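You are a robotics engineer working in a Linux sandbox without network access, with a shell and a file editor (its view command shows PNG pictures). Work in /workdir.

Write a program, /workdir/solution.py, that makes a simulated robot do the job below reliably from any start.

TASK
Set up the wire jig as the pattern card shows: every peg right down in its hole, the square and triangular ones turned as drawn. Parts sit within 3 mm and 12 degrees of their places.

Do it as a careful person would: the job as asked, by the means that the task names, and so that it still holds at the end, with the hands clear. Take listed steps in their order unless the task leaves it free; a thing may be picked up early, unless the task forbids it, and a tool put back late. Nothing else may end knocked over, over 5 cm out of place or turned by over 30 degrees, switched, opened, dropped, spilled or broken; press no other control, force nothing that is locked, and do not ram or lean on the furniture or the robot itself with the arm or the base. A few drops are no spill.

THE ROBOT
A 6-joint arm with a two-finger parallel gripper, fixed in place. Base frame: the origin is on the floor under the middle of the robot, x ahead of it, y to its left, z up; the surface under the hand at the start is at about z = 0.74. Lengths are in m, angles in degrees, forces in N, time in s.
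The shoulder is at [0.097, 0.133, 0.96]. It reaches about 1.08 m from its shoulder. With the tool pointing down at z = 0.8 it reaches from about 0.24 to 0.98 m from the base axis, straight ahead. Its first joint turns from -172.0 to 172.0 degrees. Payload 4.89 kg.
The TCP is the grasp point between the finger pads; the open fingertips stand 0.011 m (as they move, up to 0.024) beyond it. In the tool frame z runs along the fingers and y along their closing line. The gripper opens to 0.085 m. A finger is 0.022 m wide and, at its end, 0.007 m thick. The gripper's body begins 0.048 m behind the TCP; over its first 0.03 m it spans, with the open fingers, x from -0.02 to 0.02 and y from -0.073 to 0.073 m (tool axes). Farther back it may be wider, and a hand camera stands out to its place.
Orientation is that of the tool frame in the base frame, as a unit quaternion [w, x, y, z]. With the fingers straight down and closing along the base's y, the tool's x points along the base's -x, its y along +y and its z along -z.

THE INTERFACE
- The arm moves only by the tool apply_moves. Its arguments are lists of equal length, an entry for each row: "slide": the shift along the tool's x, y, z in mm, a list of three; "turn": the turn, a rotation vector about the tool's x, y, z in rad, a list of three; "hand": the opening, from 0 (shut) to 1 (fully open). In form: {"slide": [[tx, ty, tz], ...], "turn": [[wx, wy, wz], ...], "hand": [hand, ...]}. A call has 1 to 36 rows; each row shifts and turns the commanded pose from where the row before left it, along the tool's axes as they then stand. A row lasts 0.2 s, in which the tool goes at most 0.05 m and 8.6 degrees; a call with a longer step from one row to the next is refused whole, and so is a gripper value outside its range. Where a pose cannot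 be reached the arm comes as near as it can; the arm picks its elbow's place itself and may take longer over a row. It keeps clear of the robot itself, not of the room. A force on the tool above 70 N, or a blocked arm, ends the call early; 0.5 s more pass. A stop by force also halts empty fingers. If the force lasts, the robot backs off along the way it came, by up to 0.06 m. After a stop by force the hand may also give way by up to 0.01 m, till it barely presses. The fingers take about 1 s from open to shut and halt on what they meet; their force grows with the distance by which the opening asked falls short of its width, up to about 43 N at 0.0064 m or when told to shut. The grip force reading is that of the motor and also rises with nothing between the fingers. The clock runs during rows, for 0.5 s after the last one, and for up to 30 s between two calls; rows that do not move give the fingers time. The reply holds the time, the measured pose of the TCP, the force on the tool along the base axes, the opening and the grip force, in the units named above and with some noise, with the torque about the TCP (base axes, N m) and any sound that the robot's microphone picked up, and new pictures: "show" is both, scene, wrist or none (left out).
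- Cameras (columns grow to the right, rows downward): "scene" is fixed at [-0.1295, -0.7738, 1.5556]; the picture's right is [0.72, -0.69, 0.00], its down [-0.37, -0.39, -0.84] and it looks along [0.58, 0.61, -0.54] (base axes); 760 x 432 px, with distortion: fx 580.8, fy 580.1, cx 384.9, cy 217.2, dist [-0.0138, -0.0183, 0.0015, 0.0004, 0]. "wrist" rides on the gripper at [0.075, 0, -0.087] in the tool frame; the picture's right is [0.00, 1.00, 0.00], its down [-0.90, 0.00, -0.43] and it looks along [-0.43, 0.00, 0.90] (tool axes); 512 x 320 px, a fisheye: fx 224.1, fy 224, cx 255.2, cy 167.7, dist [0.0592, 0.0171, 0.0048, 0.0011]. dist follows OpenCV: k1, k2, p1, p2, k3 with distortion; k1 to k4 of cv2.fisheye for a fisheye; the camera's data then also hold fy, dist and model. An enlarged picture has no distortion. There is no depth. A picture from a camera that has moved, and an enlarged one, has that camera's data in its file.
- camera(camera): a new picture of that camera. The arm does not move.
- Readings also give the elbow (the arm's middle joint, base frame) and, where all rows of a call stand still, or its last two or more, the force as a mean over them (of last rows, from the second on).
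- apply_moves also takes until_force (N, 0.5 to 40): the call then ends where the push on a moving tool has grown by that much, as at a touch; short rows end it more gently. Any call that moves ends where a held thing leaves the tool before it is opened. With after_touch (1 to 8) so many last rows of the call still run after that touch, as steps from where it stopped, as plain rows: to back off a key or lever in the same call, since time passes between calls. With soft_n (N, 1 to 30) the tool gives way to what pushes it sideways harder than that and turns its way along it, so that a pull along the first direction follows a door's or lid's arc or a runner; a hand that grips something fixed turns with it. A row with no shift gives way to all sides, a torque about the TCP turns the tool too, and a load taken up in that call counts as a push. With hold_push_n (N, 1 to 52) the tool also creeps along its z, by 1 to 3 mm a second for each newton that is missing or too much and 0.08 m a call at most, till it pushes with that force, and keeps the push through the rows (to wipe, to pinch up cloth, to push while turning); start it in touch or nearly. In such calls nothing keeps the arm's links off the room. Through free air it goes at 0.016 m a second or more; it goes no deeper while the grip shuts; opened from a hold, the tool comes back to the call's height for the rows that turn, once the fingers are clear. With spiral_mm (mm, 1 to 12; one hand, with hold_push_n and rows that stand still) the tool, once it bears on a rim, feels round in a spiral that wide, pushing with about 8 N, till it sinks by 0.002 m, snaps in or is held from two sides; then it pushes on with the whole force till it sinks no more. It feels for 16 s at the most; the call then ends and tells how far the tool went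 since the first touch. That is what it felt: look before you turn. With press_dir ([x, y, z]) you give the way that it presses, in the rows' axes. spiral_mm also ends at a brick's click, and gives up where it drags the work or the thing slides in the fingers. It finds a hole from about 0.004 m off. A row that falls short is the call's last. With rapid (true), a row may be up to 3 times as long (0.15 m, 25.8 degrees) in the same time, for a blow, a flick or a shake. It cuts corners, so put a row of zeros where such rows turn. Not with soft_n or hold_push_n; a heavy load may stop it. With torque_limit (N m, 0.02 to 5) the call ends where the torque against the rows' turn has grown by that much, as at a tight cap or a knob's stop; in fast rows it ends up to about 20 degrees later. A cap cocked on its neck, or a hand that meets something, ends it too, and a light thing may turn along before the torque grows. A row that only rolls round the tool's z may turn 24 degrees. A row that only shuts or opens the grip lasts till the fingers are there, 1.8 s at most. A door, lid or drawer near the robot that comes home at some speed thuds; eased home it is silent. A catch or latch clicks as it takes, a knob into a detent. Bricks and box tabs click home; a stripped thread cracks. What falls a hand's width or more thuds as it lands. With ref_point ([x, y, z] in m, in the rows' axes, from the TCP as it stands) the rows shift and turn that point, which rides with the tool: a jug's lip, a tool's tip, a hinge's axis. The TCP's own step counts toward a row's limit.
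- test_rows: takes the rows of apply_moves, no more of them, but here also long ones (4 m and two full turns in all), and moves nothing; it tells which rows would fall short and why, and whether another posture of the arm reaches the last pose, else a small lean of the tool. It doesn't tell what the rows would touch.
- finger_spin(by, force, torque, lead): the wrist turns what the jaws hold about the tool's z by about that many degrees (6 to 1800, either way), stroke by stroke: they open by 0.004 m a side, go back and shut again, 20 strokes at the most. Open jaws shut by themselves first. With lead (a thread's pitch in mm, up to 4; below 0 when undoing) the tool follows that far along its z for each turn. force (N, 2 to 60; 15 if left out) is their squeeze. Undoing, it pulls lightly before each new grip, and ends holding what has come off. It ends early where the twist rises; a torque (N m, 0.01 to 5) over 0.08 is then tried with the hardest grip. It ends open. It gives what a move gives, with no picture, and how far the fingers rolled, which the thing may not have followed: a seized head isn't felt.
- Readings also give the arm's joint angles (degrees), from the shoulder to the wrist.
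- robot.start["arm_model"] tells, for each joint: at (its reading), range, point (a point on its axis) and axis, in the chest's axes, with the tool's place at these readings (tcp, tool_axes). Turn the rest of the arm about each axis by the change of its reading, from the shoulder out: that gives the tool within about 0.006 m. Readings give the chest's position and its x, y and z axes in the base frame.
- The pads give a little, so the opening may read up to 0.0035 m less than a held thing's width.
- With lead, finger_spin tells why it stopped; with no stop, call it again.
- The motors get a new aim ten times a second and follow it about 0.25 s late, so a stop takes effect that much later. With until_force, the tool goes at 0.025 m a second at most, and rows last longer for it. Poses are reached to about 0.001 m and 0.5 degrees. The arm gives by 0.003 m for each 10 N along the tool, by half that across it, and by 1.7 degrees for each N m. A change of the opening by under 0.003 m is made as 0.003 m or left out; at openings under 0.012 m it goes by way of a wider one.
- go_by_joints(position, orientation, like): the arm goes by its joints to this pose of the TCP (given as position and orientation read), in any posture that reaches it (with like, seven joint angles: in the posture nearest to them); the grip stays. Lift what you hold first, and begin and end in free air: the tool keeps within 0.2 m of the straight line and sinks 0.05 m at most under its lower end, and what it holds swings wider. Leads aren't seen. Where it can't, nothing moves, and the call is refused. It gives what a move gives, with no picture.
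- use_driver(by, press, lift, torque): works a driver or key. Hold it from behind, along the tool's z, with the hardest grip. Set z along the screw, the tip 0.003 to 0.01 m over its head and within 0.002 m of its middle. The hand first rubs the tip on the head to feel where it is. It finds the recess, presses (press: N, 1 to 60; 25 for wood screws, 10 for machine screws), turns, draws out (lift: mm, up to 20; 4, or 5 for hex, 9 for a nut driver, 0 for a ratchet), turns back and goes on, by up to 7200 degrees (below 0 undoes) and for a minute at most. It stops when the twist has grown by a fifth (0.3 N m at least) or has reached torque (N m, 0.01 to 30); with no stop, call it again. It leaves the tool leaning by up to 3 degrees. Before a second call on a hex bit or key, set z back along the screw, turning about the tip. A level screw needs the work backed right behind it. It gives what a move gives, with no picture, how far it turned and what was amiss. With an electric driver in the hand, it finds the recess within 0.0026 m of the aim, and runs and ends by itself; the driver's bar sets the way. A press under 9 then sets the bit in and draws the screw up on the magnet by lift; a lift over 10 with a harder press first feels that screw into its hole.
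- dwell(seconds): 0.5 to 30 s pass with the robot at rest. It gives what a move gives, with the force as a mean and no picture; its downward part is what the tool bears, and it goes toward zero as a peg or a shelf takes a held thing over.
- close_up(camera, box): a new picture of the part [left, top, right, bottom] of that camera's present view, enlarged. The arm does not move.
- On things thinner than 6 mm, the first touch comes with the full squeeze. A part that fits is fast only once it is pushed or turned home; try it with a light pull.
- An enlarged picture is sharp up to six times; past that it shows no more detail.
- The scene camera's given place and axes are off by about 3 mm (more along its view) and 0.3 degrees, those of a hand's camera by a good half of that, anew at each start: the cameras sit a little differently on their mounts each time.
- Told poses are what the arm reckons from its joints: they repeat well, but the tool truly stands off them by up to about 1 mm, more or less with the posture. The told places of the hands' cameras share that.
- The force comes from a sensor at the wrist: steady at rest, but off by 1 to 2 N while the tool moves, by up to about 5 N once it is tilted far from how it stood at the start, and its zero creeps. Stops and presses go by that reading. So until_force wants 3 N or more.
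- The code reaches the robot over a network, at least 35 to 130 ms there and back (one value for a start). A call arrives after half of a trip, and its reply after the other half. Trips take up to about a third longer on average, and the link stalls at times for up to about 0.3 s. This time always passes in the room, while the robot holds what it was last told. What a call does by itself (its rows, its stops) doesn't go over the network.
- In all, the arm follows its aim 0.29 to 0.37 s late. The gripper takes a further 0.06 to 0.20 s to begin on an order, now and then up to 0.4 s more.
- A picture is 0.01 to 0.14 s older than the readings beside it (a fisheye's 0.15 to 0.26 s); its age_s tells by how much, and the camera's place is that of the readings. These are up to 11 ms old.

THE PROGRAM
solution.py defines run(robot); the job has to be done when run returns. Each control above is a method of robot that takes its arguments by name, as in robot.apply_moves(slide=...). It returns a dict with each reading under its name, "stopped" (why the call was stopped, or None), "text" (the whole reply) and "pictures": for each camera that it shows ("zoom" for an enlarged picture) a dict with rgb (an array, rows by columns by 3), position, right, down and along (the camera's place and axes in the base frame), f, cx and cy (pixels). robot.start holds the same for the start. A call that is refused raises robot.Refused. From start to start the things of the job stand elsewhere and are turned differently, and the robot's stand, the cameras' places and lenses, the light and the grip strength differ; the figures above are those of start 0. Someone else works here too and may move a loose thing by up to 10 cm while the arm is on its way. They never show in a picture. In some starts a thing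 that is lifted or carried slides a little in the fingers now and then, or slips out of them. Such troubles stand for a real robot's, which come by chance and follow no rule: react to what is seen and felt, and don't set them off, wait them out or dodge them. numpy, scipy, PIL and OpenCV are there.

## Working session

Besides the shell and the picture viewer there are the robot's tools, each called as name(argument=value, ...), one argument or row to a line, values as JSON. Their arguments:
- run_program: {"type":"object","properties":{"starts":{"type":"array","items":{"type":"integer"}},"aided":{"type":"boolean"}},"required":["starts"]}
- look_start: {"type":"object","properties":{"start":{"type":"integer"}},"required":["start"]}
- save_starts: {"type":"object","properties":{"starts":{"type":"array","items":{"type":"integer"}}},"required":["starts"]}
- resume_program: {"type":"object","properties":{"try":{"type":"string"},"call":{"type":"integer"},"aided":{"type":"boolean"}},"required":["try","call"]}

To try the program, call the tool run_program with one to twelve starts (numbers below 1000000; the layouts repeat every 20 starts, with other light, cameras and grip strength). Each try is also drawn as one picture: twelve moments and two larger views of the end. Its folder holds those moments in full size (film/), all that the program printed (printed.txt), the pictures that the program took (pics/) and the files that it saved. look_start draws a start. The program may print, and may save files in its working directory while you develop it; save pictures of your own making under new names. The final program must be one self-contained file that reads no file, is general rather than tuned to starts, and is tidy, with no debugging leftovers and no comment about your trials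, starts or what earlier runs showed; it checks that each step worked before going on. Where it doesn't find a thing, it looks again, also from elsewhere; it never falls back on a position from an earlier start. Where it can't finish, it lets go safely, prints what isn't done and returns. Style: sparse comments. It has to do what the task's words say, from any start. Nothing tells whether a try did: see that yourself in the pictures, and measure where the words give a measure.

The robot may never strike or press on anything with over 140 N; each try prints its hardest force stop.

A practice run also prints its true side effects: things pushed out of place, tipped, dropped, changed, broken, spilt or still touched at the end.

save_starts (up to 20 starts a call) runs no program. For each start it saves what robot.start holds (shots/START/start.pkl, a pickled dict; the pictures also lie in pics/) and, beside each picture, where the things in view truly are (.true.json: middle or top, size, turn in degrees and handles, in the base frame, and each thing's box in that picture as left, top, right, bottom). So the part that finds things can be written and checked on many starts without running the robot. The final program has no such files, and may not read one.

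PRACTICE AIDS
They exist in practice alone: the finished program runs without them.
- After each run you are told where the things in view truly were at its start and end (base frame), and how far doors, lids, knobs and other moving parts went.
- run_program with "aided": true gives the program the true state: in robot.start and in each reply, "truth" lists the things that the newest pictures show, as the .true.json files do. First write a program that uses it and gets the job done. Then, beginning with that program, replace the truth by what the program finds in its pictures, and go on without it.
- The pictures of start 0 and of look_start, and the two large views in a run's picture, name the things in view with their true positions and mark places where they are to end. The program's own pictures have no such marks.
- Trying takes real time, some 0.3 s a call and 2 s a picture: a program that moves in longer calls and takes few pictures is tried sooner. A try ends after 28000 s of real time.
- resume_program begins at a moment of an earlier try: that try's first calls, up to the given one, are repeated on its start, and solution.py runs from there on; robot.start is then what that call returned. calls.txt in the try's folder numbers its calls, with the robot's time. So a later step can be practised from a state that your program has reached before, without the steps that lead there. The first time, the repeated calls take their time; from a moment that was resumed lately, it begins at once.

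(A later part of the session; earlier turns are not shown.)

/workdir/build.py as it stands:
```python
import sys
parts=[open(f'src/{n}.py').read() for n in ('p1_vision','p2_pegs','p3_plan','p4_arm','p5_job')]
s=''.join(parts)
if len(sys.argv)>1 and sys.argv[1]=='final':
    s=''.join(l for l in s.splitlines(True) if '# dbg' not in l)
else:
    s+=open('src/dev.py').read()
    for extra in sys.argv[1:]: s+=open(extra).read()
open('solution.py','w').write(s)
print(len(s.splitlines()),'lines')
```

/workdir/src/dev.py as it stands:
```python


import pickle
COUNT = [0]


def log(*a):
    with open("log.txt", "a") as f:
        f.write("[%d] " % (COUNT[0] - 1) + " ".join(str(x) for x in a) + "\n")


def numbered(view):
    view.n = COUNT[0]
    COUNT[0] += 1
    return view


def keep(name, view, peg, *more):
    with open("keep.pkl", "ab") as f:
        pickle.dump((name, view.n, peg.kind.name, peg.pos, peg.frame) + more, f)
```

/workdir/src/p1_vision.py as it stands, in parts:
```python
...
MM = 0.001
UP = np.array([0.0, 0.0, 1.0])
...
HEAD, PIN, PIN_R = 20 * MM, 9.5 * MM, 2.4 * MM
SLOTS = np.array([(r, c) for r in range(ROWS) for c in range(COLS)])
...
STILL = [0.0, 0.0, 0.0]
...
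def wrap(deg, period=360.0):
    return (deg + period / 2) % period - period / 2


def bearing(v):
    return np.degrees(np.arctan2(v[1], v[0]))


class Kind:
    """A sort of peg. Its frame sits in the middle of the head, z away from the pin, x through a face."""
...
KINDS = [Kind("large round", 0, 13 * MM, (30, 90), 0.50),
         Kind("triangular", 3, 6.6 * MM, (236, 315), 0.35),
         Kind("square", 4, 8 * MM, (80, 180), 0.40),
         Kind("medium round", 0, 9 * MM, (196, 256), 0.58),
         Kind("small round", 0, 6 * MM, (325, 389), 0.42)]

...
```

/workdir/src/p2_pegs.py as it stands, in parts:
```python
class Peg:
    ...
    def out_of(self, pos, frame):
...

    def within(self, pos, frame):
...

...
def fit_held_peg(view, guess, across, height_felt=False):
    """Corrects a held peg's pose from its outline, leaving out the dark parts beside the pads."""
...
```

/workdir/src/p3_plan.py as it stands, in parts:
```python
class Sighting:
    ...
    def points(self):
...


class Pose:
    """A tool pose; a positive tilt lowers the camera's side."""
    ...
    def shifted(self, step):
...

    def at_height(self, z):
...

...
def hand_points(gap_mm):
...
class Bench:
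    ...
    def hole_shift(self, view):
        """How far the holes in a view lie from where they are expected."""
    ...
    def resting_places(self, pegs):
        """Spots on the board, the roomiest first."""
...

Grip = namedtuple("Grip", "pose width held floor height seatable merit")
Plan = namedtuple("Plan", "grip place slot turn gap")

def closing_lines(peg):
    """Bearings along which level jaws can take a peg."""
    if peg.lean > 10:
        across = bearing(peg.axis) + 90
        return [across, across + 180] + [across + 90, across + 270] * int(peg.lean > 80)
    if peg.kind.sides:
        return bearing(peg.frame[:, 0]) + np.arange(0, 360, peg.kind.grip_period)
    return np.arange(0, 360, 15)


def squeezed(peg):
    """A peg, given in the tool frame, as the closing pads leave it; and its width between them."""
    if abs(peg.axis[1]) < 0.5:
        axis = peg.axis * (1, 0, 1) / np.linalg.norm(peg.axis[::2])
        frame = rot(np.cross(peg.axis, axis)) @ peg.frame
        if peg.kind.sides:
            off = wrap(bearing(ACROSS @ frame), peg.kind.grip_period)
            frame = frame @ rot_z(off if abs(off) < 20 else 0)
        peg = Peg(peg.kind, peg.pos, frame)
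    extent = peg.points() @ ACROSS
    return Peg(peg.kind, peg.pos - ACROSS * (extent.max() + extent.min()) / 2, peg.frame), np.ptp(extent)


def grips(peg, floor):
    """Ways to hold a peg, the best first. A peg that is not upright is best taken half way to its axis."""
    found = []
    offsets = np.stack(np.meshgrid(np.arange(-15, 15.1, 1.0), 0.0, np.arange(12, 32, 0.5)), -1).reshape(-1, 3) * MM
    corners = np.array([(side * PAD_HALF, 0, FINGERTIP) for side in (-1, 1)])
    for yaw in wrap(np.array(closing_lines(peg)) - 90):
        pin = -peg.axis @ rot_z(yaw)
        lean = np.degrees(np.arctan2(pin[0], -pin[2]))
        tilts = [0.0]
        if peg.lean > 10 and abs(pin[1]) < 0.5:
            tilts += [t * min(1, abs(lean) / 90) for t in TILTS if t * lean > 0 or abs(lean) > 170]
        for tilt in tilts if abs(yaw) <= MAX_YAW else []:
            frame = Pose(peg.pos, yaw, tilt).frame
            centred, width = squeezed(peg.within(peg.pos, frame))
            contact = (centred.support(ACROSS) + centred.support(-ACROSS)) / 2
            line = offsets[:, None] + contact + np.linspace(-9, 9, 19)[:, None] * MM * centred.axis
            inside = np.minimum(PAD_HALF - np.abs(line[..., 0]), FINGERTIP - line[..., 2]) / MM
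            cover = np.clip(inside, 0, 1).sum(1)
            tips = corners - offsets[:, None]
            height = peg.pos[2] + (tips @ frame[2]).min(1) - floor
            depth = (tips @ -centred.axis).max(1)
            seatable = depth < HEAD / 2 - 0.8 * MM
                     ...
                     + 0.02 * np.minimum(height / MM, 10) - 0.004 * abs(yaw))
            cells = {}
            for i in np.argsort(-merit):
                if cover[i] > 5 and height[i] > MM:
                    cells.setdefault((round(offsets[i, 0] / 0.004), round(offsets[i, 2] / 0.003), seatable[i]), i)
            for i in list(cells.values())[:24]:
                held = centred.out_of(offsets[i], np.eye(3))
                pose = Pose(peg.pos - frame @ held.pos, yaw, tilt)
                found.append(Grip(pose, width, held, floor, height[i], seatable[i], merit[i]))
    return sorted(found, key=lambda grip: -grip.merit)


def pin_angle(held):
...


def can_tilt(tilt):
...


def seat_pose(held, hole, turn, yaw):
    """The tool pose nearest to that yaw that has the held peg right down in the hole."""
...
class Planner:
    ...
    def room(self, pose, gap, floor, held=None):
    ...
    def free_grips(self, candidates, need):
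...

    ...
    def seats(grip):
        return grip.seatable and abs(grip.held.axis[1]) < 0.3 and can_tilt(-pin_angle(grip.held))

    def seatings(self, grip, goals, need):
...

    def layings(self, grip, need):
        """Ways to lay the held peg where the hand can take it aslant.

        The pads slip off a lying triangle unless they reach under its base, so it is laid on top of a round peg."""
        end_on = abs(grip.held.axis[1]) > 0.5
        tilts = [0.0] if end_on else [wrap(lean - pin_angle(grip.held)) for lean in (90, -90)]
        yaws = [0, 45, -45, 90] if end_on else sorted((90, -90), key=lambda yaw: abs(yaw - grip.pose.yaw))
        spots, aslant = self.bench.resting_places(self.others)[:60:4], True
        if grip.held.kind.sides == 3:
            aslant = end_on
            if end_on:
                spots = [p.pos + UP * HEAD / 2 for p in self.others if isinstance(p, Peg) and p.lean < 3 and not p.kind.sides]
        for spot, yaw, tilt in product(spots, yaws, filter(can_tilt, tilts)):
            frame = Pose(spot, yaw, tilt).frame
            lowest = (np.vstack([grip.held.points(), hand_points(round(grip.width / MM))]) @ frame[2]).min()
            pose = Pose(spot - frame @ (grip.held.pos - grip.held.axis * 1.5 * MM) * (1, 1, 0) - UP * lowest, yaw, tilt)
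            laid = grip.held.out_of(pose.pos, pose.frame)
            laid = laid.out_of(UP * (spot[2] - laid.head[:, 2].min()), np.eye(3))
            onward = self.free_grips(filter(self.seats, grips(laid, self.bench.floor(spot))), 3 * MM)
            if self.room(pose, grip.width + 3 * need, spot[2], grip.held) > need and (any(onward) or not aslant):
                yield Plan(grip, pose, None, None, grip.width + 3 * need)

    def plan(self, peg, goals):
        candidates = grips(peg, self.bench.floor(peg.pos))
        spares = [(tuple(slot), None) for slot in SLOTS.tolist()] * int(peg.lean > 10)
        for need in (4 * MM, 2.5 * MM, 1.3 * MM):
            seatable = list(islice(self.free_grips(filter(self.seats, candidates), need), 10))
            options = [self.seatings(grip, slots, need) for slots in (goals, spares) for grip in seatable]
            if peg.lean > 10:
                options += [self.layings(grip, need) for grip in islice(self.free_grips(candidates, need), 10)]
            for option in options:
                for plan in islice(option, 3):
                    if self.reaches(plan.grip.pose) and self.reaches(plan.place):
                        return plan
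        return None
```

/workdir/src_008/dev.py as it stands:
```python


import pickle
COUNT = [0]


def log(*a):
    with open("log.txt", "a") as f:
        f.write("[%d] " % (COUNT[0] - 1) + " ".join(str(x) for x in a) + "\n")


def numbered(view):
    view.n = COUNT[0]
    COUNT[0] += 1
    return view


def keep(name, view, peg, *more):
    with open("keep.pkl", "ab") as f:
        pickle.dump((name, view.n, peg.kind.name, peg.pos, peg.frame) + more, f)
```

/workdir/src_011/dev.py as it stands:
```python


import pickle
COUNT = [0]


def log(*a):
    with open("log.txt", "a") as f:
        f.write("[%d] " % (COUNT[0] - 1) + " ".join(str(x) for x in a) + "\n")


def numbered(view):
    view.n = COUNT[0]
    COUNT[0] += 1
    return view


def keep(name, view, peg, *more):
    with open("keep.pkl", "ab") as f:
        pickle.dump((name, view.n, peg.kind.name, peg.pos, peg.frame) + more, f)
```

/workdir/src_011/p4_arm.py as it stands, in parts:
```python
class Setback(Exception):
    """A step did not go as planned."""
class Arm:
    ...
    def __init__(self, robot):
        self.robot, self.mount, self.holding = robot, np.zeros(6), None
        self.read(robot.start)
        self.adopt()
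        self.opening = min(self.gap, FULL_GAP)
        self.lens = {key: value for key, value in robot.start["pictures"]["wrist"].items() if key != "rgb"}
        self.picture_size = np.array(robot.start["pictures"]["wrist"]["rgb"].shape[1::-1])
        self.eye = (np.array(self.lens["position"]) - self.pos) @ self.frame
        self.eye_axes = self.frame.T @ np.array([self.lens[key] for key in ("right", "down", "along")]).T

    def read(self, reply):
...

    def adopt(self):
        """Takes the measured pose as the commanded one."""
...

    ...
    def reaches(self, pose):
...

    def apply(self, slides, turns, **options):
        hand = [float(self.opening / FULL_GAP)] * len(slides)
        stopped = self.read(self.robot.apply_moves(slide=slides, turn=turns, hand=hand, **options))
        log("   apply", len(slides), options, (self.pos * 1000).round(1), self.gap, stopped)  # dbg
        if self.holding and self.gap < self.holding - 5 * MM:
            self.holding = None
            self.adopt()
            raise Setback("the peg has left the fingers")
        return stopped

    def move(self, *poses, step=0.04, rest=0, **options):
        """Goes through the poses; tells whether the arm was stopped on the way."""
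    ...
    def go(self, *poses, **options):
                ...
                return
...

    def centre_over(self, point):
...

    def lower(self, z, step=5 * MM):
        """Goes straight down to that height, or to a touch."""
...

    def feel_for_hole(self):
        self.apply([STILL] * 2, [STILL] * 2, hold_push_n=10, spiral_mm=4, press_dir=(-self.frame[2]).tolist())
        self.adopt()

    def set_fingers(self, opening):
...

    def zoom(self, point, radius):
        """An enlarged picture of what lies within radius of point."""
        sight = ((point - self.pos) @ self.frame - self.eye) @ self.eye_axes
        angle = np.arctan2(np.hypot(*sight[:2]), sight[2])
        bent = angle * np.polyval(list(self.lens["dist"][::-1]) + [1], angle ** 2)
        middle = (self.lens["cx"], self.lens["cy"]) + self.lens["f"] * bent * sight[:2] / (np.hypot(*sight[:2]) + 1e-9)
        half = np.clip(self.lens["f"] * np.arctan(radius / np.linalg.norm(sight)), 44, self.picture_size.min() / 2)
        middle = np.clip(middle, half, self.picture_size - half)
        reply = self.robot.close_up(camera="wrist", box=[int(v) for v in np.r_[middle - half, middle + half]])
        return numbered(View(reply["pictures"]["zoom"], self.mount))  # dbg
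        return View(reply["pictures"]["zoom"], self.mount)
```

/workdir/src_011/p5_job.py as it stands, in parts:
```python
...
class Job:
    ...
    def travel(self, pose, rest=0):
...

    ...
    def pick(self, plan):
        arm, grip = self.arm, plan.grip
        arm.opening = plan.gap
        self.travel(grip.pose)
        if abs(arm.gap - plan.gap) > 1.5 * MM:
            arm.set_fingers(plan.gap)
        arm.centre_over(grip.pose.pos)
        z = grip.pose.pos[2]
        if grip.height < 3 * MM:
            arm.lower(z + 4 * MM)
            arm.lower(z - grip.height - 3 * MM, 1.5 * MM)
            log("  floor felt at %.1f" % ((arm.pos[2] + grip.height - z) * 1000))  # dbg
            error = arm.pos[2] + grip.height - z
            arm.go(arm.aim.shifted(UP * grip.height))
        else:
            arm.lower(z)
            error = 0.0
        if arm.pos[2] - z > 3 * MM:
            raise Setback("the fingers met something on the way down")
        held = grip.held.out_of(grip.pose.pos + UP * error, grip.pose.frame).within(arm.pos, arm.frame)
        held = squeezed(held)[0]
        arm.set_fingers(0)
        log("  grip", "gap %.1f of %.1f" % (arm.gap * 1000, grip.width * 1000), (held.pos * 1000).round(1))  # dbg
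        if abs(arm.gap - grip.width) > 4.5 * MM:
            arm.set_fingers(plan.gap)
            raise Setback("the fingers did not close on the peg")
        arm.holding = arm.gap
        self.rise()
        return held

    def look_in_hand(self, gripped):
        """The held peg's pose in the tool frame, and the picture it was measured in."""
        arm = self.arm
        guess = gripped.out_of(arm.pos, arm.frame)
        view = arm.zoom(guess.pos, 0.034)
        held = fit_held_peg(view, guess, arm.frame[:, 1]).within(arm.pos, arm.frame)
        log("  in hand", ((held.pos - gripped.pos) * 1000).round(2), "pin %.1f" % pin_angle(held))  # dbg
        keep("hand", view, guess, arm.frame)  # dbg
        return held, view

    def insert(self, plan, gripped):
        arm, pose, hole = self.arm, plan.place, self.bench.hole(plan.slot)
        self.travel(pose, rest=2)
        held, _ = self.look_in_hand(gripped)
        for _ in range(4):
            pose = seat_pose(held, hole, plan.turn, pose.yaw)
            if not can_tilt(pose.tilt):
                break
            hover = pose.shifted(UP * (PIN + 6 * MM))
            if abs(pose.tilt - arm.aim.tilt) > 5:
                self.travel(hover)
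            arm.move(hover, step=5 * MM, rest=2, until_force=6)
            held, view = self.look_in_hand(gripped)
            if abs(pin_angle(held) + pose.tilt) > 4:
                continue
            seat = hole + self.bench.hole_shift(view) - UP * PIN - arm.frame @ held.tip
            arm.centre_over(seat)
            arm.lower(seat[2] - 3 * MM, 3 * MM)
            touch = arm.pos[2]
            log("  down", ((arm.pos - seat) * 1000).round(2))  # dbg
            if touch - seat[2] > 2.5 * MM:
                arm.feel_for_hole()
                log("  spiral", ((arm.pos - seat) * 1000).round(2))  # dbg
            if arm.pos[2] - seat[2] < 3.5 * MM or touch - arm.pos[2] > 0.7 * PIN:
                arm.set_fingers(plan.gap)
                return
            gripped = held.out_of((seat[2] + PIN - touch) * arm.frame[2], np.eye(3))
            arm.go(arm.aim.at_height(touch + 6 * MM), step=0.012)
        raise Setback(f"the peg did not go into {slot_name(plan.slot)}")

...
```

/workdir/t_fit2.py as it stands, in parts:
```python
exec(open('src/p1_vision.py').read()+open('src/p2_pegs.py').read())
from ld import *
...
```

```bash
cd /workdir && grep -v "apply" runs/011_start27/log.txt | tail -70 | cut -c1-200; cat mc.py; cat mc2.py
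```

```text
[139]   seated? G1 [ 0.5 -0.1  0.3] lean 0.2 turn -1.9 agree 0.86
[139]   seated? E4 [-0.2 -0.3 -0.2] lean 0.1 turn 5.0 agree 0.92
[139]   seated? C6 [0.3 0.  0.4] lean 0.2 turn 0.5 agree 0.96
[139]   seated? B3 [ 0.  -0.2  0.1] lean 0.4 turn -0.9 agree 0.91
[139]   seated? E7 [-0.1 -0.2  0.2] lean 0.5 turn 3.6 agree 0.89
[139]   seated? A5 [-0.1  0.2  0.6] lean 0.5 turn -4.6 agree 0.95
[139]   seated? A7 [0.1 0.3 0.3] lean 0.5 turn -0.1 agree 0.96
[139]   seated? I5 [-0.1  0.2  0.4] lean 0.5 turn -4.5 agree 0.93
[139]   seated? I7 [-0.1 -0.2  0.4] lean 0.5 turn -0.1 agree 0.92
[139]   seated? C1 [-0.1  0.3  0.2] lean 0.2 turn -6.7 agree 0.85
[145] survey 1 [('tr', 593, -31)]
[147] peg triangular [594.3 -30.1 773.1] lean 90.0 pin -37 face -123.2 agree 0.95
[147]   plan grip yaw -37 tilt 0 place yaw -90 tilt -0 None gap 33.5
[147]   floor felt at -1.4
[147]   grip gap 18.4 of 21.5 [ 0.6  0.1 19.2]
[147] SETBACK the peg has left the fingers
[149]   holes 46 [ 0.2  -0.09 -0.25]
[149]   holes 45 [ 0.12  0.03 -0.17]
[149]   seated? G6 [-0.1  0.3  0.3] lean 0.2 turn -0.9 agree 0.97
[149]   seated? H3 [-0.   0.2  0.1] lean 0.4 turn 0.9 agree 0.89
[149]   seated? G1 [ 0.5 -0.1  0.3] lean 0.1 turn -2.0 agree 0.87
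[149]   seated? E4 [ 0.1 -0.2 -0.2] lean 0.2 turn -0.6 agree 0.85
[149]   seated? C6 [0.3 0.1 0.4] lean 0.1 turn 0.6 agree 0.96
[149]   seated? B3 [-0.  -0.2  0.1] lean 0.4 turn -0.8 agree 0.92
[149]   seated? E7 [-0.  -0.2  0.1] lean 0.5 turn 4.1 agree 0.92
[149]   seated? A5 [-0.1  0.3  0.3] lean 0.5 turn -5.6 agree 0.94
[149]   seated? A7 [0.1 0.3 0.3] lean 0.4 turn -9.2 agree 0.94
[149]   seated? I5 [-0.1  0.2  0.6] lean 0.5 turn -2.2 agree 0.93
[149]   seated? I7 [-0.1 -0.1  0.5] lean 0.5 turn 3.9 agree 0.90
[149]   seated? C1 [-0.1  0.3  0.2] lean 0.3 turn 0.5 agree 0.85
[155] survey 1 [('tr', 593, -31)]
[157] peg triangular [594.4 -30.9 774.8] lean 90.2 pin -38 face -9.8 agree 0.92
[157]   plan grip yaw -38 tilt 0 place yaw -90 tilt -0 None gap 33.5
[157]   floor felt at -1.3
[157]   grip gap 19.2 of 21.5 [-0.1  0.  19. ]
[157] SETBACK the peg has left the fingers
[159]   holes 46 [ 0.23 -0.   -0.16]
[159]   holes 45 [-0.1  -0.26 -0.01]
[159]   seated? G6 [-0.1  0.3  0.2] lean 0.3 turn -0.5 agree 0.97
[159]   seated? H3 [-0.   0.2  0.1] lean 0.4 turn 0.9 agree 0.89
[159]   seated? G1 [ 0.5 -0.1  0.3] lean 0.1 turn -0.7 agree 0.86
[159]   seated? E4 [ 0.1 -0.2 -0.1] lean 0.1 turn -1.7 agree 0.93
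[159]   seated? C6 [0.3 0.  0.4] lean 0.2 turn 0.7 agree 0.94
[159]   seated? B3 [-0.  -0.2  0.2] lean 0.4 turn -0.6 agree 0.92
[159]   seated? E7 [-0.1 -0.2  0.2] lean 0.5 turn 3.7 agree 0.89
[159]   seated? A5 [-0.1  0.3  0.5] lean 0.5 turn -8.8 agree 0.94
[159]   seated? A7 [0.1 0.3 0.4] lean 0.4 turn -8.8 agree 0.95
[159]   seated? I5 [-0.1  0.2  0.4] lean 0.5 turn 4.7 agree 0.93
[159]   seated? I7 [-0.2 -0.2  0.4] lean 0.5 turn 4.3 agree 0.91
[159]   seated? C1 [-0.1  0.3  0.2] lean 0.3 turn 3.5 agree 0.85
[165] survey 1 [('tr', 593, -31)]
[167] peg triangular [593.9 -30.6 773.8] lean 90.0 pin -37 face -124.0 agree 0.94
[167]   plan grip yaw -37 tilt 0 place yaw -90 tilt -0 None gap 33.5
[167]   floor felt at -1.4
[167]   grip gap 18.8 of 21.5 [ 0.1  0.  19.1]
[167] SETBACK the peg has left the fingers
[169]   holes 46 [ 0.12 -0.15 -0.24]
[169]   holes 46 [-0.01  0.01 -0.12]
[169]   seated? G6 [-0.1  0.2  0.1] lean 0.2 turn -0.7 agree 0.97
[169]   seated? H3 [-0.   0.2  0. ] lean 0.4 turn 0.6 agree 0.89
[169]   seated? G1 [ 0.5 -0.1  0.2] lean 0.1 turn -0.2 agree 0.86
[169]   seated? E4 [ 0.1 -0.2 -0.1] lean 0.1 turn -0.6 agree 0.93
[169]   seated? C6 [0.3 0.1 0.3] lean 0.2 turn 0.4 agree 0.96
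[169]   seated? B3 [-0.  -0.2  0.2] lean 0.4 turn -0.5 agree 0.92
[169]   seated? E7 [-0.  -0.2  0.1] lean 0.5 turn 4.0 agree 0.91
[169]   seated? A5 [-0.1  0.3  0.5] lean 0.6 turn 0.6 agree 0.92
[169]   seated? A7 [0.1 0.3 0.3] lean 0.4 turn 8.7 agree 0.94
[169]   seated? I5 [-0.1  0.2  0.4] lean 0.5 turn 4.2 agree 0.92
[169]   seated? I7 [-0.1 -0.2  0.4] lean 0.5 turn 2.8 agree 0.92
[169]   seated? C1 [-0.1  0.3  0.3] lean 0.3 turn 0.8 agree 0.86
from solution import *
import solution, time, sys
solution.log=lambda *a:None
np.set_printoptions(suppress=True,linewidth=200)
K={k.name[:2]:k for k in KINDS}
b=Bench(np.array([0.675,-0.04,0.768]),0)
b.board=b.slab((-0.16,0.16),(-0.4,0.4),0.752)
b.blocks=[b.plate,b.board,b.slab((-0.078,0.078),(0.148,0.293),0.764),b.slab((-0.078,0.078),(-0.293,-0.148),0.764)]
b.card=(b.point(0.2416,0,0.86),np.array([-0.866,0,0.5]))
PAT={'E4':'la','E7':'me','B3':'me','H3':'me','E1':'tr','C6':'sq','G6':'sq','C1':'sm','G1':'sm','A5':'sm','I5':'sm','A7':'sm','I7':'sm'}
TURN={'sq':45,'tr':0}
sl=lambda s:(int(s[1])-1,ord(s[0])-65)
def goal(s): k=PAT[s]; return Peg(K[k],b.hole(sl(s))+UP*HEAD/2,rot_z(TURN.get(k,0)))
R={'la':13,'me':9,'sq':8,'sm':6,'tr':6.6}
def case(seed,where):
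    g=np.random.default_rng(seed); names=list(PAT); n=g.integers(13); k=PAT[names[n]]
    others=[goal(s) for s in names[:n]]; goals=[(sl(s),TURN.get(k,0)) for s in names[n:] if PAT[s]==k]
    while True:
        p=b.point(g.uniform(-.07,.07),g.uniform(-.088,.088),0) if where=='plate' else b.point(g.uniform(-.15,.15),g.uniform(-.3,.3),0)
        f=b.floor(p)
        if where!='plate' and f>0.76: continue
        peg=Peg(K[k],p+UP*(f+R[k]*MM),rot_z(g.uniform(0,360))@rot_y(90))
        pts=np.vstack([peg.points(),peg.pos+np.linspace(-.0195,.01,12)[:,None]*peg.axis,(peg.head+peg.head[::-1])/2,peg.head-np.outer((peg.head-peg.pos)@peg.axis,peg.axis)])
        if all(o.distance(pts).min()>0 for o in [Block(o.points()) for o in others]+[x for x in b.blocks if x.top>f+.001]): return peg,goals,others
def one(a):
    peg,goals,others=case(*a); t=time.time()
    p=Planner(b,others,lambda p:True).plan(peg,goals)
    return a,peg.kind.name[:2],len(others),((peg.pos-b.centre)[:2]*1000).round(),round(bearing(-peg.axis)),p and ('lay' if p.slot is None else 'goal' if p.turn is not None else 'spare'),time.time()-t
if __name__=='__main__':
    from multiprocessing import Pool
    import collections
    for where in ('plate','board'):
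        with Pool(2) as P: res=P.map(one,[(s,where) for s in range(int(sys.argv[1]))],1)
        print(where,collections.Counter(r[5] for r in res),'time',np.percentile([r[6] for r in res],[50,90,100]).round(1))
        for r in res:
            if r[5] is None: print('  ',r[0][0],*r[1:5],end=';')
        print()
from mc import *
def free(a):
    peg,goals,others=case(*a); P=Planner(b,others,lambda p:True)
    if P.plan(peg,goals): return None
    floor=b.floor(peg.pos); out=[]
    for skew in (15,30,45,75,90):
        ok=False
        for sgn in (-1,1):
            yaw=bearing(peg.axis)+sgn*skew; F=Pose(peg.pos,yaw).frame
            pts=peg.within(peg.pos,F).points()
            for dx in np.arange(-12,13,3)*MM:
                y=pts[np.abs(pts[:,0]+dx)<13*MM,1]; y=np.r_[y,-R[peg.kind.name[:2]]*MM,R[peg.kind.name[:2]]*MM]
                pose=Pose(peg.pos+F@(-dx,(y.max()+y.min())/2,0),yaw).at_height(floor+FINGERTIP+max(1,R[peg.kind.name[:2]]-4)*MM)
                ok|=P.room(pose,np.ptp(y)+3*MM,floor)>1*MM
        out.append(int(ok))
    rem=[Planner(b,others[:i]+others[i+1:],lambda p:True).plan(peg,goals) is not None for i in np.argsort([np.linalg.norm(o.pos-peg.pos) for o in others])[:3]]
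    return a,peg.kind.name[:2],out,np.array(rem,int)
from multiprocessing import Pool
for where in ('plate','board'):
    with Pool(2) as P: res=[r for r in P.map(free,[(s,where) for s in range(200)],1) if r]
    for r in res: print(*r)
```

```bash
cd /workdir && cat > x_spiral.py <<'EOF'

N = [0]
def insert(self, plan, gripped):
    arm, pose, hole = self.arm, plan.place, self.bench.hole(plan.slot)
    self.travel(pose, rest=2)
    held, _ = self.look_in_hand(gripped)
    pose = seat_pose(held, hole, plan.turn, pose.yaw)
    hover = pose.shifted(UP * (PIN + 6 * MM))
    offs = [[(8, 8, 0), (0, 0, 0)], [(2, 0, 0)], [(0, 0, 0)], [(0, 9, 0), (0, 0, 0)], [(0, 0, 0)], [(0, 0, 0)]][N[0]]
    N[0] += 1
    for off in offs:
        arm.move(hover, step=5 * MM, rest=2, until_force=6)
        held, view = self.look_in_hand(gripped)
        seat = hole + self.bench.hole_shift(view) - UP * PIN - arm.frame @ held.tip
        arm.centre_over(seat + np.array(off) * MM)
        arm.lower(seat[2] - PIN, 3 * MM)
        print(held.kind.name, off, "down", ((arm.pos - seat) * 1000).round(2))
        for k in range(2):
            r = arm.robot.apply_moves(slide=[STILL] * 2, turn=[STILL] * 2, hand=[0, 0], hold_push_n=10, spiral_mm=4, press_dir=(-arm.frame[2]).tolist())
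            arm.read(r); arm.adopt()
            print("   spiral", ((arm.pos - seat) * 1000).round(2), r["time_s"], r["ft_force"], r["stopped"], {k: v for k, v in r.items() if k not in ("text", "pictures")}.keys() if N[0] == 1 and k == 0 else "")
            print("     ", [l for l in r["text"].splitlines() if ":" not in l[:18] or "stop" in l])
            if any(off[1:]): break
        if off != offs[-1]:
            arm.go(arm.aim.at_height(arm.pos[2] + 6 * MM), step=0.012)
    arm.set_fingers(plan.gap)
    if N[0] == 6: raise KeyboardInterrupt
Job.insert = insert
_run = run
def run(robot):
    try: _run(robot)
    except KeyboardInterrupt: pass
EOF
python3 build.py x_spiral.py
```

```text
1252 lines
```

run_program(
  starts=[0],
)

```text
start 0: the program ran to its end; ended at 332 s after 178 calls; force stops 0; side effects: none; picture: runs/012_start0/film.png
truly, at the start (base frame, m): large round peg middle [0.675, -0.26, 0.769], turned -90.0 degrees; medium round peg middle [0.675, 0.13, 0.769], turned -90.0 degrees; medium round peg middle [0.74, -0.179, 0.767], turned -117.0 degrees; medium round peg middle [0.62, 0.23, 0.769], turned -90.0 degrees; square peg middle [0.62, 0.13, 0.769], turned -45.0 degrees; square peg middle [0.668, -0.368, 0.767], turned -153.0 degrees; triangular peg middle [0.672, 0.178, 0.769], turned -60.0 degrees; small round peg middle [0.624, -0.174, 0.767], turned 47.0 degrees; small round peg middle [0.73, 0.13, 0.769], turned -90.0 degrees; small round peg middle [0.62, -0.26, 0.769], turned -90.0 degrees; small round peg middle [0.62, 0.18, 0.769], turned -90.0 degrees; small round peg middle [0.73, -0.26, 0.769], turned -90.0 degrees; small round peg middle [0.675, 0.23, 0.769], turned -90.0 degrees; steel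 peg plate middle [0.675, -0.04, 0.76], turned -90.0 degrees; grey project board middle [0.675, -0.04, 0.752], turned -90.0 degrees; pattern card middle [0.947, -0.04, 0.873], turned -90.0 degrees
truly, at the end (base frame, m): large round peg middle [0.675, -0.04, 0.773], turned -89.0 degrees; medium round peg middle [0.675, 0.13, 0.769], turned -90.0 degrees; medium round peg middle [0.657, -0.094, 0.773], turned -28.0 degrees; medium round peg middle [0.62, 0.23, 0.769], turned -90.0 degrees; square peg middle [0.711, -0.004, 0.773], turned 0.0 degrees; square peg middle [0.711, -0.076, 0.773], turned -180.0 degrees; triangular peg middle [0.618, -0.04, 0.773], turned -89.0 degrees; small round peg middle [0.693, -0.112, 0.773], turned 137.0 degrees; small round peg middle [0.73, 0.13, 0.769], turned -90.0 degrees; small round peg middle [0.62, -0.26, 0.769], turned -90.0 degrees; small round peg middle [0.62, 0.18, 0.769], turned -90.0 degrees; small round peg middle [0.73, -0.26, 0.769], turned -90.0 degrees; small round peg middle [0.675, 0.23, 0.769], turned -90.0 degrees; steel peg plate middle [0.675, -0.04, 0.76], turned -90.0 degrees; grey project board middle [0.675, -0.04, 0.752], turned -90.0 degrees; pattern card middle [0.947, -0.04, 0.873], turned -90.0 degrees
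z of: [190.0, -160.0]", 'the tool went since the first touch: [0.0, 0.0009, 0.0]']
large round (0, 0, 0) down [ 0.77 -0.34 -0.68]
   spiral [ 1.47 -0.14 -0.48] 238.6 [-0.2, -0.6, -0.2] stopped in row 2: it sank and bears again, or is held from two sides; the commanded pose is now the measured one 
      ["joints allow a turn about the tool's z of: [190.0, -150.0]", 'the tool went since the first touch: [0.0008, 0.0002, 0.0001]', 'stopped in row 2: it sank and bears again, or is held from two sides; the commanded pose is now the measured one']
   spiral [ 0.67 -1.04 -0.58] 244.9 [0.8, 1.0, 0.6] stopped in row 2: it sank and bears again, or is held from two sides; the commanded pose is now the measured one 
      ["joints allow a turn about the tool's z of: [190.0, -150.0]", 'the tool went since the first touch: [-0.0007, -0.0009, 0.0001]', 'stopped in row 2: it sank and bears again, or is held from two sides; the commanded pose is now the measured one']
triangular (0, 0, 0) down [0.3  0.02 0.04]
   spiral [ 0.9  -0.18  0.14] 275.1 [0.1, -0.7, 0.0] stopped in row 2: it sank and bears again, or is held from two sides; the commanded pose is now the measured one 
      ["joints allow a turn about the tool's z of: [160.0, -180.0]", 'the tool went since the first touch: [0.0008, -0.0003, 0.0001]', 'stopped in row 2: it sank and bears again, or is held from two sides; the commanded pose is now the measured one']
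   spiral [ 0.2  -0.68  0.04] 281.5 [1.0, -0.2, -0.5] stopped in row 2: it sank and bears again, or is held from two sides; the commanded pose is now the measured one 
      ["joints allow a turn about the tool's z of: [160.0, -180.0]", 'the tool went since the first touch: [-0.0008, -0.0004, 0.0001]', 'stopped in row 2: it sank and bears again, or is held from two sides; the commanded pose is now the measured one']
square (0, 0, 0) down [ 0.51  0.12 -0.4 ]
   spiral [-0.19  0.12 -0.2 ] 313.2 [2.0, -0.9, 0.4] stopped in row 2: it sank and bears again, or is held from two sides; the commanded pose is now the measured one 
      ["joints allow a turn about the tool's z of: [230.0, -110.0]", 'the tool went since the first touch: [-0.0006, 0.0002, 0.0001]', 'stopped in row 2: it sank and bears again, or is held from two sides; the commanded pose is now the measured one']
   spiral [ 0.51  0.22 -0.4 ] 330.5 [-4.7, -0.8, 7.9] None 
      ["joints allow a turn about the tool's z of: [230.0, -110.0]", 'the tool went since the first touch: [0.0009, -0.0001, 0.0]']
```

```bash
cd /workdir && cut -c1-330 runs/012_start0/printed.txt | head -50
```

```text
square (8, 8, 0) down [8.62 8.03 9.41]
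   spiral [9.12 8.43 9.31] 76.1 [-1.1, 0.4, 6.0] None dict_keys(['stopped', 'time_s', 'position', 'orientation', 'ft_force', 'mean force', 'wrist_torque', 'finger_gap', 'gripper_force', 'joint angles', 'elbow', "joints allow a turn about the tool's z of", 'the tool went since the first touch', 'chest position', 'chest axes'])
      ["joints allow a turn about the tool's z of: [140.0, -200.0]", 'the tool went since the first touch: [0.0005, 0.0004, 0.0]']
square (0, 0, 0) down [-0.05 -0.48  0.08]
   spiral [-0.35 -1.38 -0.02] 90.8 [1.6, 1.0, 0.1] stopped in row 2: it sank and bears again, or is held from two sides; the commanded pose is now the measured one dict_keys(['stopped', 'time_s', 'position', 'orientation', 'ft_force', 'mean force', 'wrist_torque', 'finger_gap', 'gripper_force', 'joint angles', 'elbow', "joints a
      ["joints allow a turn about the tool's z of: [150.0, -200.0]", 'the tool went since the first touch: [-0.0004, -0.0008, 0.0002]', 'stopped in row 2: it sank and bears again, or is held from two sides; the commanded pose is now the measured one']
   spiral [-0.65 -0.28  0.28] 97.7 [1.2, -1.8, 0.4] stopped in row 2: it sank and bears again, or is held from two sides; the commanded pose is now the measured one 
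      ["joints allow a turn about the tool's z of: [140.0, -200.0]", 'the tool went since the first touch: [-0.0004, 0.001, 0.0002]', 'stopped in row 2: it sank and bears again, or is held from two sides; the commanded pose is now the measured one']
medium round (2, 0, 0) down [2.39 0.43 9.58]
   spiral [-0.31  0.23 -0.02] 134.8 [0.7, -1.0, 0.9] stopped in row 2: it sank and bears again, or is held from two sides; the commanded pose is now the measured one 
      ["joints allow a turn about the tool's z of: [190.0, -150.0]", 'the tool went since the first touch: [-0.0026, 0.0001, -0.0095]', 'stopped in row 2: it sank and bears again, or is held from two sides; the commanded pose is now the measured one']
   spiral [-0.61 -0.47 -0.32] 140.6 [1.2, 0.5, 0.8] stopped in row 2: it sank and bears again, or is held from two sides; the commanded pose is now the measured one 
      ["joints allow a turn about the tool's z of: [190.0, -150.0]", 'the tool went since the first touch: [-0.0005, -0.0007, 0.0]', 'stopped in row 2: it sank and bears again, or is held from two sides; the commanded pose is now the measured one']
small round (0, 0, 0) down [-0.66  0.25  8.78]
   spiral [ 0.34 -0.05 -0.72] 171.9 [0.1, -1.0, 0.2] stopped in row 2: it sank and bears again, or is held from two sides; the commanded pose is now the measured one 
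      ["joints allow a turn about the tool's z of: [190.0, -150.0]", 'the tool went since the first touch: [0.001, -0.0002, -0.0094]', 'stopped in row 2: it sank and bears again, or is held from two sides; the commanded pose is now the measured one']
   spiral [-0.16  0.55 -0.62] 178.6 [2.4, -1.7, 0.1] stopped in row 2: it sank and bears again, or is held from two sides; the commanded pose is now the measured one 
      ["joints allow a turn about the tool's z of: [190.0, -150.0]", 'the tool went since the first touch: [-0.0006, 0.0007, 0.0001]', 'stopped in row 2: it sank and bears again, or is held from two sides; the commanded pose is now the measured one']
large round (0, 9, 0) down [0.3  8.64 9.01]
   spiral [0.4  9.64 8.91] 225.2 [-1.0, -2.8, 9.2] None 
      ["joints allow a turn about the tool's z of: [190.0, -160.0]", 'the tool went since the first touch: [0.0, 0.0009, 0.0]']
large round (0, 0, 0) down [ 0.77 -0.34 -0.68]
   spiral [ 1.47 -0.14 -0.48] 238.6 [-0.2, -0.6, -0.2] stopped in row 2: it sank and bears again, or is held from two sides; the commanded pose is now the measured one 
      ["joints allow a turn about the tool's z of: [190.0, -150.0]", 'the tool went since the first touch: [0.0008, 0.0002, 0.0001]', 'stopped in row 2: it sank and bears again, or is held from two sides; the commanded pose is now the measured one']
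   spiral [ 0.67 -1.04 -0.58] 244.9 [0.8, 1.0, 0.6] stopped in row 2: it sank and bears again, or is held from two sides; the commanded pose is now the measured one 
      ["joints allow a turn about the tool's z of: [190.0, -150.0]", 'the tool went since the first touch: [-0.0007, -0.0009, 0.0001]', 'stopped in row 2: it sank and bears again, or is held from two sides; the commanded pose is now the measured one']
triangular (0, 0, 0) down [0.3  0.02 0.04]
   spiral [ 0.9  -0.18  0.14] 275.1 [0.1, -0.7, 0.0] stopped in row 2: it sank and bears again, or is held from two sides; the commanded pose is now the measured one 
      ["joints allow a turn about the tool's z of: [160.0, -180.0]", 'the tool went since the first touch: [0.0008, -0.0003, 0.0001]', 'stopped in row 2: it sank and bears again, or is held from two sides; the commanded pose is now the measured one']
   spiral [ 0.2  -0.68  0.04] 281.5 [1.0, -0.2, -0.5] stopped in row 2: it sank and bears again, or is held from two sides; the commanded pose is now the measured one 
      ["joints allow a turn about the tool's z of: [160.0, -180.0]", 'the tool went since the first touch: [-0.0008, -0.0004, 0.0001]', 'stopped in row 2: it sank and bears again, or is held from two sides; the commanded pose is now the measured one']
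square (0, 0, 0) down [ 0.51  0.12 -0.4 ]
   spiral [-0.19  0.12 -0.2 ] 313.2 [2.0, -0.9, 0.4] stopped in row 2: it sank and bears again, or is held from two sides; the commanded pose is now the measured one 
      ["joints allow a turn about the tool's z of: [230.0, -110.0]", 'the tool went since the first touch: [-0.0006, 0.0002, 0.0001]', 'stopped in row 2: it sank and bears again, or is held from two sides; the commanded pose is now the measured one']
   spiral [ 0.51  0.22 -0.4 ] 330.5 [-4.7, -0.8, 7.9] None 
      ["joints allow a turn about the tool's z of: [230.0, -110.0]", 'the tool went since the first touch: [0.0009, -0.0001, 0.0]']
```

```bash
cd /workdir && python3 - <<'EOF'
import re
def sub(path, a, b):
    s=open(path).read(); assert s.count(a)==1,(path,a,s.count(a)); open(path,'w').write(s.replace(a,b))
P='src/p3_plan.py'
sub(P,'Grip = namedtuple("Grip", "pose width held floor height seatable merit")','Grip = namedtuple("Grip", "pose width held floor height seatable skewed merit")')
sub(P,'''def closing_lines(peg):
    """Bearings along which level jaws can take a peg."""
    if peg.lean > 10:
        across = bearing(peg.axis) + 90
        return [across, across + 180] + [across + 90, across + 270] * int(peg.lean > 80)
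''','''def closing_lines(peg, skewed):
    """Bearings along which level jaws can take a peg."""
    if skewed:
        return bearing(peg.axis) + np.array([turn for turn in range(0, 360, 15) if turn % 90])
    if peg.lean > 10:
        return bearing(peg.axis) + np.array([90, 270] + [0, 180] * int(peg.lean > 80))
''')
sub(P,'''def squeezed(peg):
    """A peg, given in the tool frame, as the closing pads leave it; and its width between them."""
    if abs(peg.axis[1]) < 0.5:
''','''def squeezed(peg, skewed):
    """A peg, given in the tool frame, as the closing pads leave it; and its width between them."""
    if abs(peg.axis[1]) < 0.5 and not skewed:
''')
sub(P,'def grips(peg, floor):','def grips(peg, floor, skewed=False):')
sub(P,'wrap(np.array(closing_lines(peg)) - 90)','wrap(closing_lines(peg, skewed) - 90)')
sub(P,'if peg.lean > 10 and abs(pin[1]) < 0.5:','if peg.lean > 10 and abs(pin[1]) < 0.5 and not skewed:')
sub(P,'squeezed(peg.within(peg.pos, frame))','squeezed(peg.within(peg.pos, frame), skewed)')
sub(P,'Grip(pose, width, held, floor, height[i], seatable[i], merit[i])','Grip(pose, width, held, floor, height[i], seatable[i], skewed, merit[i])')
s=open(P).read()
i=s.index('    def layings(')
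s=s[:i]+'''    def layings(self, grip, need):
        """Ways to lay the held peg where the hand can take it aslant.

        The pads slip off a lying triangle unless they reach under its base, so it is laid on top of a round peg."""
        end_on, triangle = abs(grip.held.axis[1]) > 0.5, grip.held.kind.sides == 3
        tilts = [0.0] if end_on or grip.skewed else [wrap(lean - pin_angle(grip.held)) for lean in (90, -90)]
        yaws = [0, 45, -45, 90] if end_on else sorted((90, -90), key=lambda yaw: abs(yaw - grip.pose.yaw))
        spots, halfway = self.bench.resting_places(self.others)[:60:4], grip.skewed or triangle
        if triangle and end_on and not grip.skewed:
            stands = [p for p in self.others if isinstance(p, Peg) and p.lean < 3 and not p.kind.sides]
            spots, halfway = [p.pos + UP * HEAD / 2 for p in sorted(stands, key=lambda p: -p.kind.bound)], False
        for spot, yaw, tilt in product(spots, yaws, filter(can_tilt, tilts)):
            frame = Pose(spot, yaw, tilt).frame
            lowest = (np.vstack([grip.held.points(), hand_points(round(grip.width / MM))]) @ frame[2]).min()
            pose = Pose(spot - frame @ (grip.held.pos - grip.held.axis * 1.5 * MM) * (1, 1, 0) - UP * lowest, yaw, tilt)
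            laid = grip.held.out_of(pose.pos, pose.frame)
            laid = laid.out_of(UP * (spot[2] - laid.head[:, 2].min()), np.eye(3))
            if self.room(pose, grip.width + 3 * need, spot[2], grip.held) > need and (
                    halfway or any(self.free_grips(filter(self.seats, grips(laid, self.bench.floor(spot))), 3 * MM))):
                yield Plan(grip, pose, None, None, grip.width + 3 * need)

    def options(self, peg, goals):
        """Plans by preference: to its hole, to a spare hole, to a resting place; at last, out of a corner anyhow."""
        floor, upright = self.bench.floor(peg.pos), peg.lean <= 10
        spares = [] if upright else [(tuple(slot), None) for slot in SLOTS.tolist()]
        for skewed in (False,) if upright else (False, True):
            candidates = grips(peg, floor, skewed)
            for need in (4 * MM, 2.5 * MM, 1.3 * MM):
                seatable = list(islice(self.free_grips(filter(self.seats, candidates), need), 10))
                for slots, grip in product((goals, spares), seatable):
                    yield from islice(self.seatings(grip, slots, need), 3)
                for grip in islice(self.free_grips(candidates, need), 0 if upright else 10):
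                    yield from islice(self.layings(grip, need), 3)

    def plan(self, peg, goals):
        return next((p for p in self.options(peg, goals) if self.reaches(p.grip.pose) and self.reaches(p.place)), None)
'''
s=s.replace("return grip.seatable and abs(grip.held.axis[1]) < 0.3 and can_tilt(-pin_angle(grip.held))","return grip.seatable and not grip.skewed and abs(grip.held.axis[1]) < 0.3 and can_tilt(-pin_angle(grip.held))")
open(P,'w').write(s)

P='src/p4_arm.py'
sub(P,'''            self.holding = None
            self.adopt()
            raise Setback("the peg has left the fingers")
''','''            self.adopt()
            self.shut()
            raise Setback("the peg has slipped in the fingers" if self.holding else "the peg has left the fingers")
''')
sub(P,'''    def feel_for_hole(self):
        self.apply([STILL] * 2, [STILL] * 2, hold_push_n=10, spiral_mm=4, press_dir=(-self.frame[2]).tolist())
        self.adopt()
''','''    def find_hole(self):
        """Feels round with the held peg; tells whether its pin is in a hole."""
        for _ in range(2):
            z = self.pos[2]
            stopped = self.apply([STILL] * 2, [STILL] * 2, hold_push_n=10, spiral_mm=4, press_dir=list(-self.frame[2]))
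            self.adopt()
            if z - self.pos[2] > 0.7 * PIN or (z - self.pos[2] < 1.5 * MM and "two sides" in str(stopped)):
                return True
        return False
'''.replace('list(-self.frame[2])','(-self.frame[2]).tolist()'))
sub(P,'''    def zoom(self''','''    def shut(self):
        self.set_fingers(0)
        self.holding = self.gap if self.gap > 2 * MM else None

    def zoom(self''')

P='src/p5_job.py'
sub(P,'''        held = squeezed(held)[0]
        arm.set_fingers(0)
''','''        held = squeezed(held, grip.skewed)[0]
        arm.shut()
''')
sub(P,'''        if abs(arm.gap - grip.width) > 4.5 * MM:
            arm.set_fingers(plan.gap)
            raise Setback("the fingers did not close on the peg")
        arm.holding = arm.gap
''','''        if not arm.holding or (abs(arm.gap - grip.width) > 4.5 * MM and not grip.skewed):
            arm.set_fingers(plan.gap)
            raise Setback("the fingers did not close on the peg")
''')
sub(P,'def look_in_hand(self, gripped):','def look_in_hand(self, gripped, height_felt=False):')
sub(P,'fit_held_peg(view, guess, arm.frame[:, 1])','fit_held_peg(view, guess, arm.frame[:, 1], height_felt)')
sub(P,'''        held, _ = self.look_in_hand(gripped)
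        for _ in range(4):''','''        held, height_felt = self.look_in_hand(gripped)[0], False
        for _ in range(4):''')
sub(P,'held, view = self.look_in_hand(gripped)','held, view = self.look_in_hand(gripped, height_felt)')
s=open(P).read()
i=s.index('            arm.lower(seat[2] - 3 * MM, 3 * MM)'); j=s.index('        raise Setback(f"the peg did not go into')
s=s[:i]+'''            arm.lower(seat[2] - PIN, 3 * MM)
            log("  down", ((arm.pos - seat) * 1000).round(2))  # dbg
            as_foreseen = max(abs(arm.pos[2] - seat[2]), np.linalg.norm(held.pos - gripped.pos)) < 2 * MM
            if as_foreseen or arm.find_hole():
                log("  spiral" if not as_foreseen else "  in", ((arm.pos - seat) * 1000).round(2))  # dbg
                arm.set_fingers(plan.gap)
                return
            log("  no hole", ((arm.pos - seat) * 1000).round(2))  # dbg
            gripped, height_felt = held.out_of((seat[2] + PIN - arm.pos[2]) * arm.frame[2], np.eye(3)), True
            held = gripped
            arm.go(arm.aim.shifted(UP * (PIN + 3 * MM)), step=0.012)
'''+s[j:]
open(P,'w').write(s)

P='src/p1_vision.py'
s=open(P).read()
a='         Kind("triangular", 3, 6.6 * MM, (236, 315), 0.35),\n'
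b='         Kind("medium round", 0, 9 * MM, (196, 256), 0.58),\n'
s=s.replace(b,'').replace(a,b+a)
open(P,'w').write(s)
EOF
python3 build.py; export OMP_NUM_THREADS=1; time python3 mc.py 200
```

```text
1231 lines
plate Counter({'lay': 126, 'goal': 58, 'spare': 10, None: 6}) time [0.1 0.2 1.3]
   33 sm 11 [  6. -52.] 6;   36 tr 4 [26.  2.] 13;   70 sm 8 [34. -7.] -105;   71 sm 12 [ 4. 46.] 49;   145 sq 6 [53. 32.] -82;   171 sm 10 [36.  7.] -82;
board Counter({'lay': 127, 'goal': 63, 'spare': 9, None: 1}) time [0.1 0.2 0.5]
   149 tr 4 [-90.  -6.] 177;
real	0m24.281s
user	0m37.834s
sys	0m1.273s
```

```bash
cd /workdir && cat > x_resume.py <<'EOF'


_run = run
def run(robot):
    if "wrist" not in (robot.start.get("pictures") or {}):
        robot.start = robot.apply_moves(slide=[STILL], turn=[STILL], hand=[0.6], show="wrist")
    _run(robot)
EOF
python3 build.py x_resume.py
```

```text
1238 lines
```

resume_program(
  try="011_start27",
  call=646,
)

```text
start 27: the program ran to its end; ended at 1125 s after 176 calls; force stops 0; side effects: none; picture: runs/013_start27/film.png
truly, at the start (base frame, m): large round peg middle [0.625, -0.26, 0.769], turned -90.0 degrees; medium round peg middle [0.625, 0.13, 0.769], turned -90.0 degrees; medium round peg middle [0.744, -0.209, 0.767], turned 16.0 degrees; medium round peg middle [0.57, 0.23, 0.769], turned -90.0 degrees; square peg middle [0.57, 0.13, 0.769], turned -45.0 degrees; square peg middle [0.621, -0.406, 0.767], turned 75.0 degrees; triangular peg middle [0.622, 0.179, 0.769], turned -60.0 degrees; small round peg middle [0.582, -0.162, 0.758], turned -2.0 degrees; small round peg middle [0.68, 0.13, 0.769], turned -90.0 degrees; small round peg middle [0.57, -0.26, 0.769], turned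 -90.0 degrees; small round peg middle [0.57, 0.18, 0.769], turned -90.0 degrees; small round peg middle [0.68, -0.26, 0.769], turned -90.0 degrees; small round peg middle [0.625, 0.23, 0.769], turned -90.0 degrees; steel peg plate middle [0.625, -0.04, 0.76], turned -90.0 degrees; grey project board middle [0.625, -0.04, 0.752], turned -90.0 degrees
truly, at the end (base frame, m): large round peg middle [0.625, -0.04, 0.773], turned -90.0 degrees; medium round peg middle [0.679, -0.04, 0.773], turned -90.0 degrees; medium round peg middle [0.607, -0.094, 0.773], turned 13.0 degrees; medium round peg middle [0.607, 0.014, 0.773], turned -89.0 degrees; square peg middle [0.661, -0.004, 0.773], turned 0.0 degrees; square peg middle [0.661, -0.076, 0.773], turned 90.0 degrees; triangular peg middle [0.597, -0.036, 0.773], turned -127.0 degrees; small round peg middle [0.571, -0.076, 0.773], turned 34.0 degrees; small round peg middle [0.571, -0.004, 0.773], turned -120.0 degrees; small round peg middle [0.643, -0.112, 0.773], turned -90.0 degrees; small round peg middle [0.679, 0.032, 0.773], turned -90.0 degrees; small round peg middle [0.679, -0.112, 0.773], turned -90.0 degrees; small round peg middle [0.643, 0.032, 0.773], turned -90.0 degrees; steel peg plate middle [0.625, -0.04, 0.76], turned -90.0 degrees; grey project board middle [0.625, -0.04, 0.752], turned -90.0 degrees; pattern card middle [0.897, -0.04, 0.873], turned -90.0 degrees
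Not done: no peg in E1
```

```bash
cd /workdir && grep -v "apply\|holes\|seated?" runs/013_start27/log.txt | cut -c1-220 | head -70
```

```text
[1] cal 46 46 [ 0.6354 -0.1145  0.8828]
[2] cal 42 41 [ 0.6191 -0.0248  0.9048]
[3] cal 43 43 [ 0.6542 -0.1007  0.9013]
[4] cal 44 44 [0.6544 0.0194 0.9015]
[5] cal 41 40 [ 0.6205 -0.0558  0.9042]
[6] cal 46 46 [0.6361 0.0337 0.8836]
[6] mount [-0.34 -0.9   3.52  0.41  0.84  2.74  0.41  0.71 -0.58 -0.1 ] rms 0.145 [ 0.6236 -0.0395  0.7674] yaw -0.050
[8] card pitch 0.025567504842873384
[8] card [0.24182472 0.05980128 0.09177837] [-8.65630911e-01  4.00954953e-04  5.00682499e-01] 13
[11] chart [[[175.0, 407.0], [-158.0, -398.0]], [[79.0, -292.0], [-77.0, -148.0]], [[79.0, 148.0], [-78.0, 293.0]]]
[11] survey 13 [('la', 625, -40), ('me', 606, -94), ('me', 606, 15), ('me', 679, -40), ('tr', 593, -31), ('sq', 661, -76), ('sq', 661, -3), ('sm', 570, -76), ('sm', 570, -3), ('sm', 642, -112), ('sm', 642, 33), ('sm', 67
[13]   leaning 20 against 23 lean 2
[13] peg large round [624.1 -39.7 776.6] lean 0.2 pin -21 face -3.6 agree 0.73
[15] peg medium round [605.4 -93.1 777.7] lean 0.4 pin 8 face 0.6 agree 0.85
[17] peg medium round [605.8  14.3 777.2] lean 0.3 pin 40 face -4.5 agree 0.89
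[19] peg medium round [677.4 -39.5 777.9] lean 0.4 pin 18 face -0.1 agree 0.85
[21] peg triangular [593.8 -30.3 773.6] lean 90.0 pin -37 face -128.5 agree 0.93
[21]   no plan
[23] peg square [659.8 -75.4 777.1] lean 0.1 pin -57 face 45.0 agree 0.89
[25] peg square [660.1  -3.2 777.5] lean 0.1 pin 10 face 44.4 agree 0.87
[27] peg small round [569.7 -75.3 778.2] lean 0.4 pin -18 face -0.9 agree 0.91
[29] peg small round [569.6  -3.2 777.6] lean 0.3 pin 23 face 8.5 agree 0.95
[31] peg small round [ 641.4 -111.3  778. ] lean 0.3 pin 7 face -1.4 agree 0.87
[33] peg small round [641.3  32.7 777.8] lean 0.3 pin 20 face -0.7 agree 0.93
[35] peg small round [ 677.5 -111.7  777.3] lean 0.3 pin -1 face -1.0 agree 0.85
[37] peg small round [677.7  32.5 777.7] lean 0.4 pin 23 face 0.3 agree 0.94
[39] peg triangular [593.5 -30.5 774.3] lean 90.0 pin -37 face -111.4 agree 0.94
[39]   no plan
[44] survey 1 [('tr', 593, -31)]
[46] peg triangular [593.7 -30.4 773.6] lean 90.0 pin -37 face -120.6 agree 0.94
[46]   no plan
[48] peg triangular [593.9 -30.2 773.3] lean 90.0 pin -37 face -115.4 agree 0.94
[48]   no plan
[53] survey 1 [('tr', 593, -31)]
[55] peg triangular [593.8 -30.2 773.5] lean 90.0 pin -37 face -118.9 agree 0.93
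[55]   no plan
[57] peg triangular [593.5 -30.1 773.5] lean 90.0 pin -37 face -124.2 agree 0.94
[57]   no plan
[62] survey 1 [('tr', 593, -31)]
[64] peg triangular [593.7 -30.2 773.3] lean 90.0 pin -37 face -122.6 agree 0.93
[64]   no plan
[66] peg triangular [593.8 -30.3 773.4] lean 90.0 pin -37 face -114.0 agree 0.93
[66]   no plan
[71] survey 1 [('tr', 593, -31)]
[73] peg triangular [593.8 -30.3 773.4] lean 90.0 pin -37 face -123.7 agree 0.94
[73]   no plan
[75] peg triangular [593.5 -30.4 774. ] lean 90.0 pin -37 face -131.8 agree 0.93
[75]   no plan
[80] survey 1 [('tr', 593, -31)]
[82] peg triangular [593.7 -30.5 773.5] lean 90.0 pin -37 face -129.8 agree 0.94
[82]   no plan
[84] peg triangular [593.5 -30.4 773.9] lean 90.0 pin -37 face -121.5 agree 0.93
[84]   no plan
```

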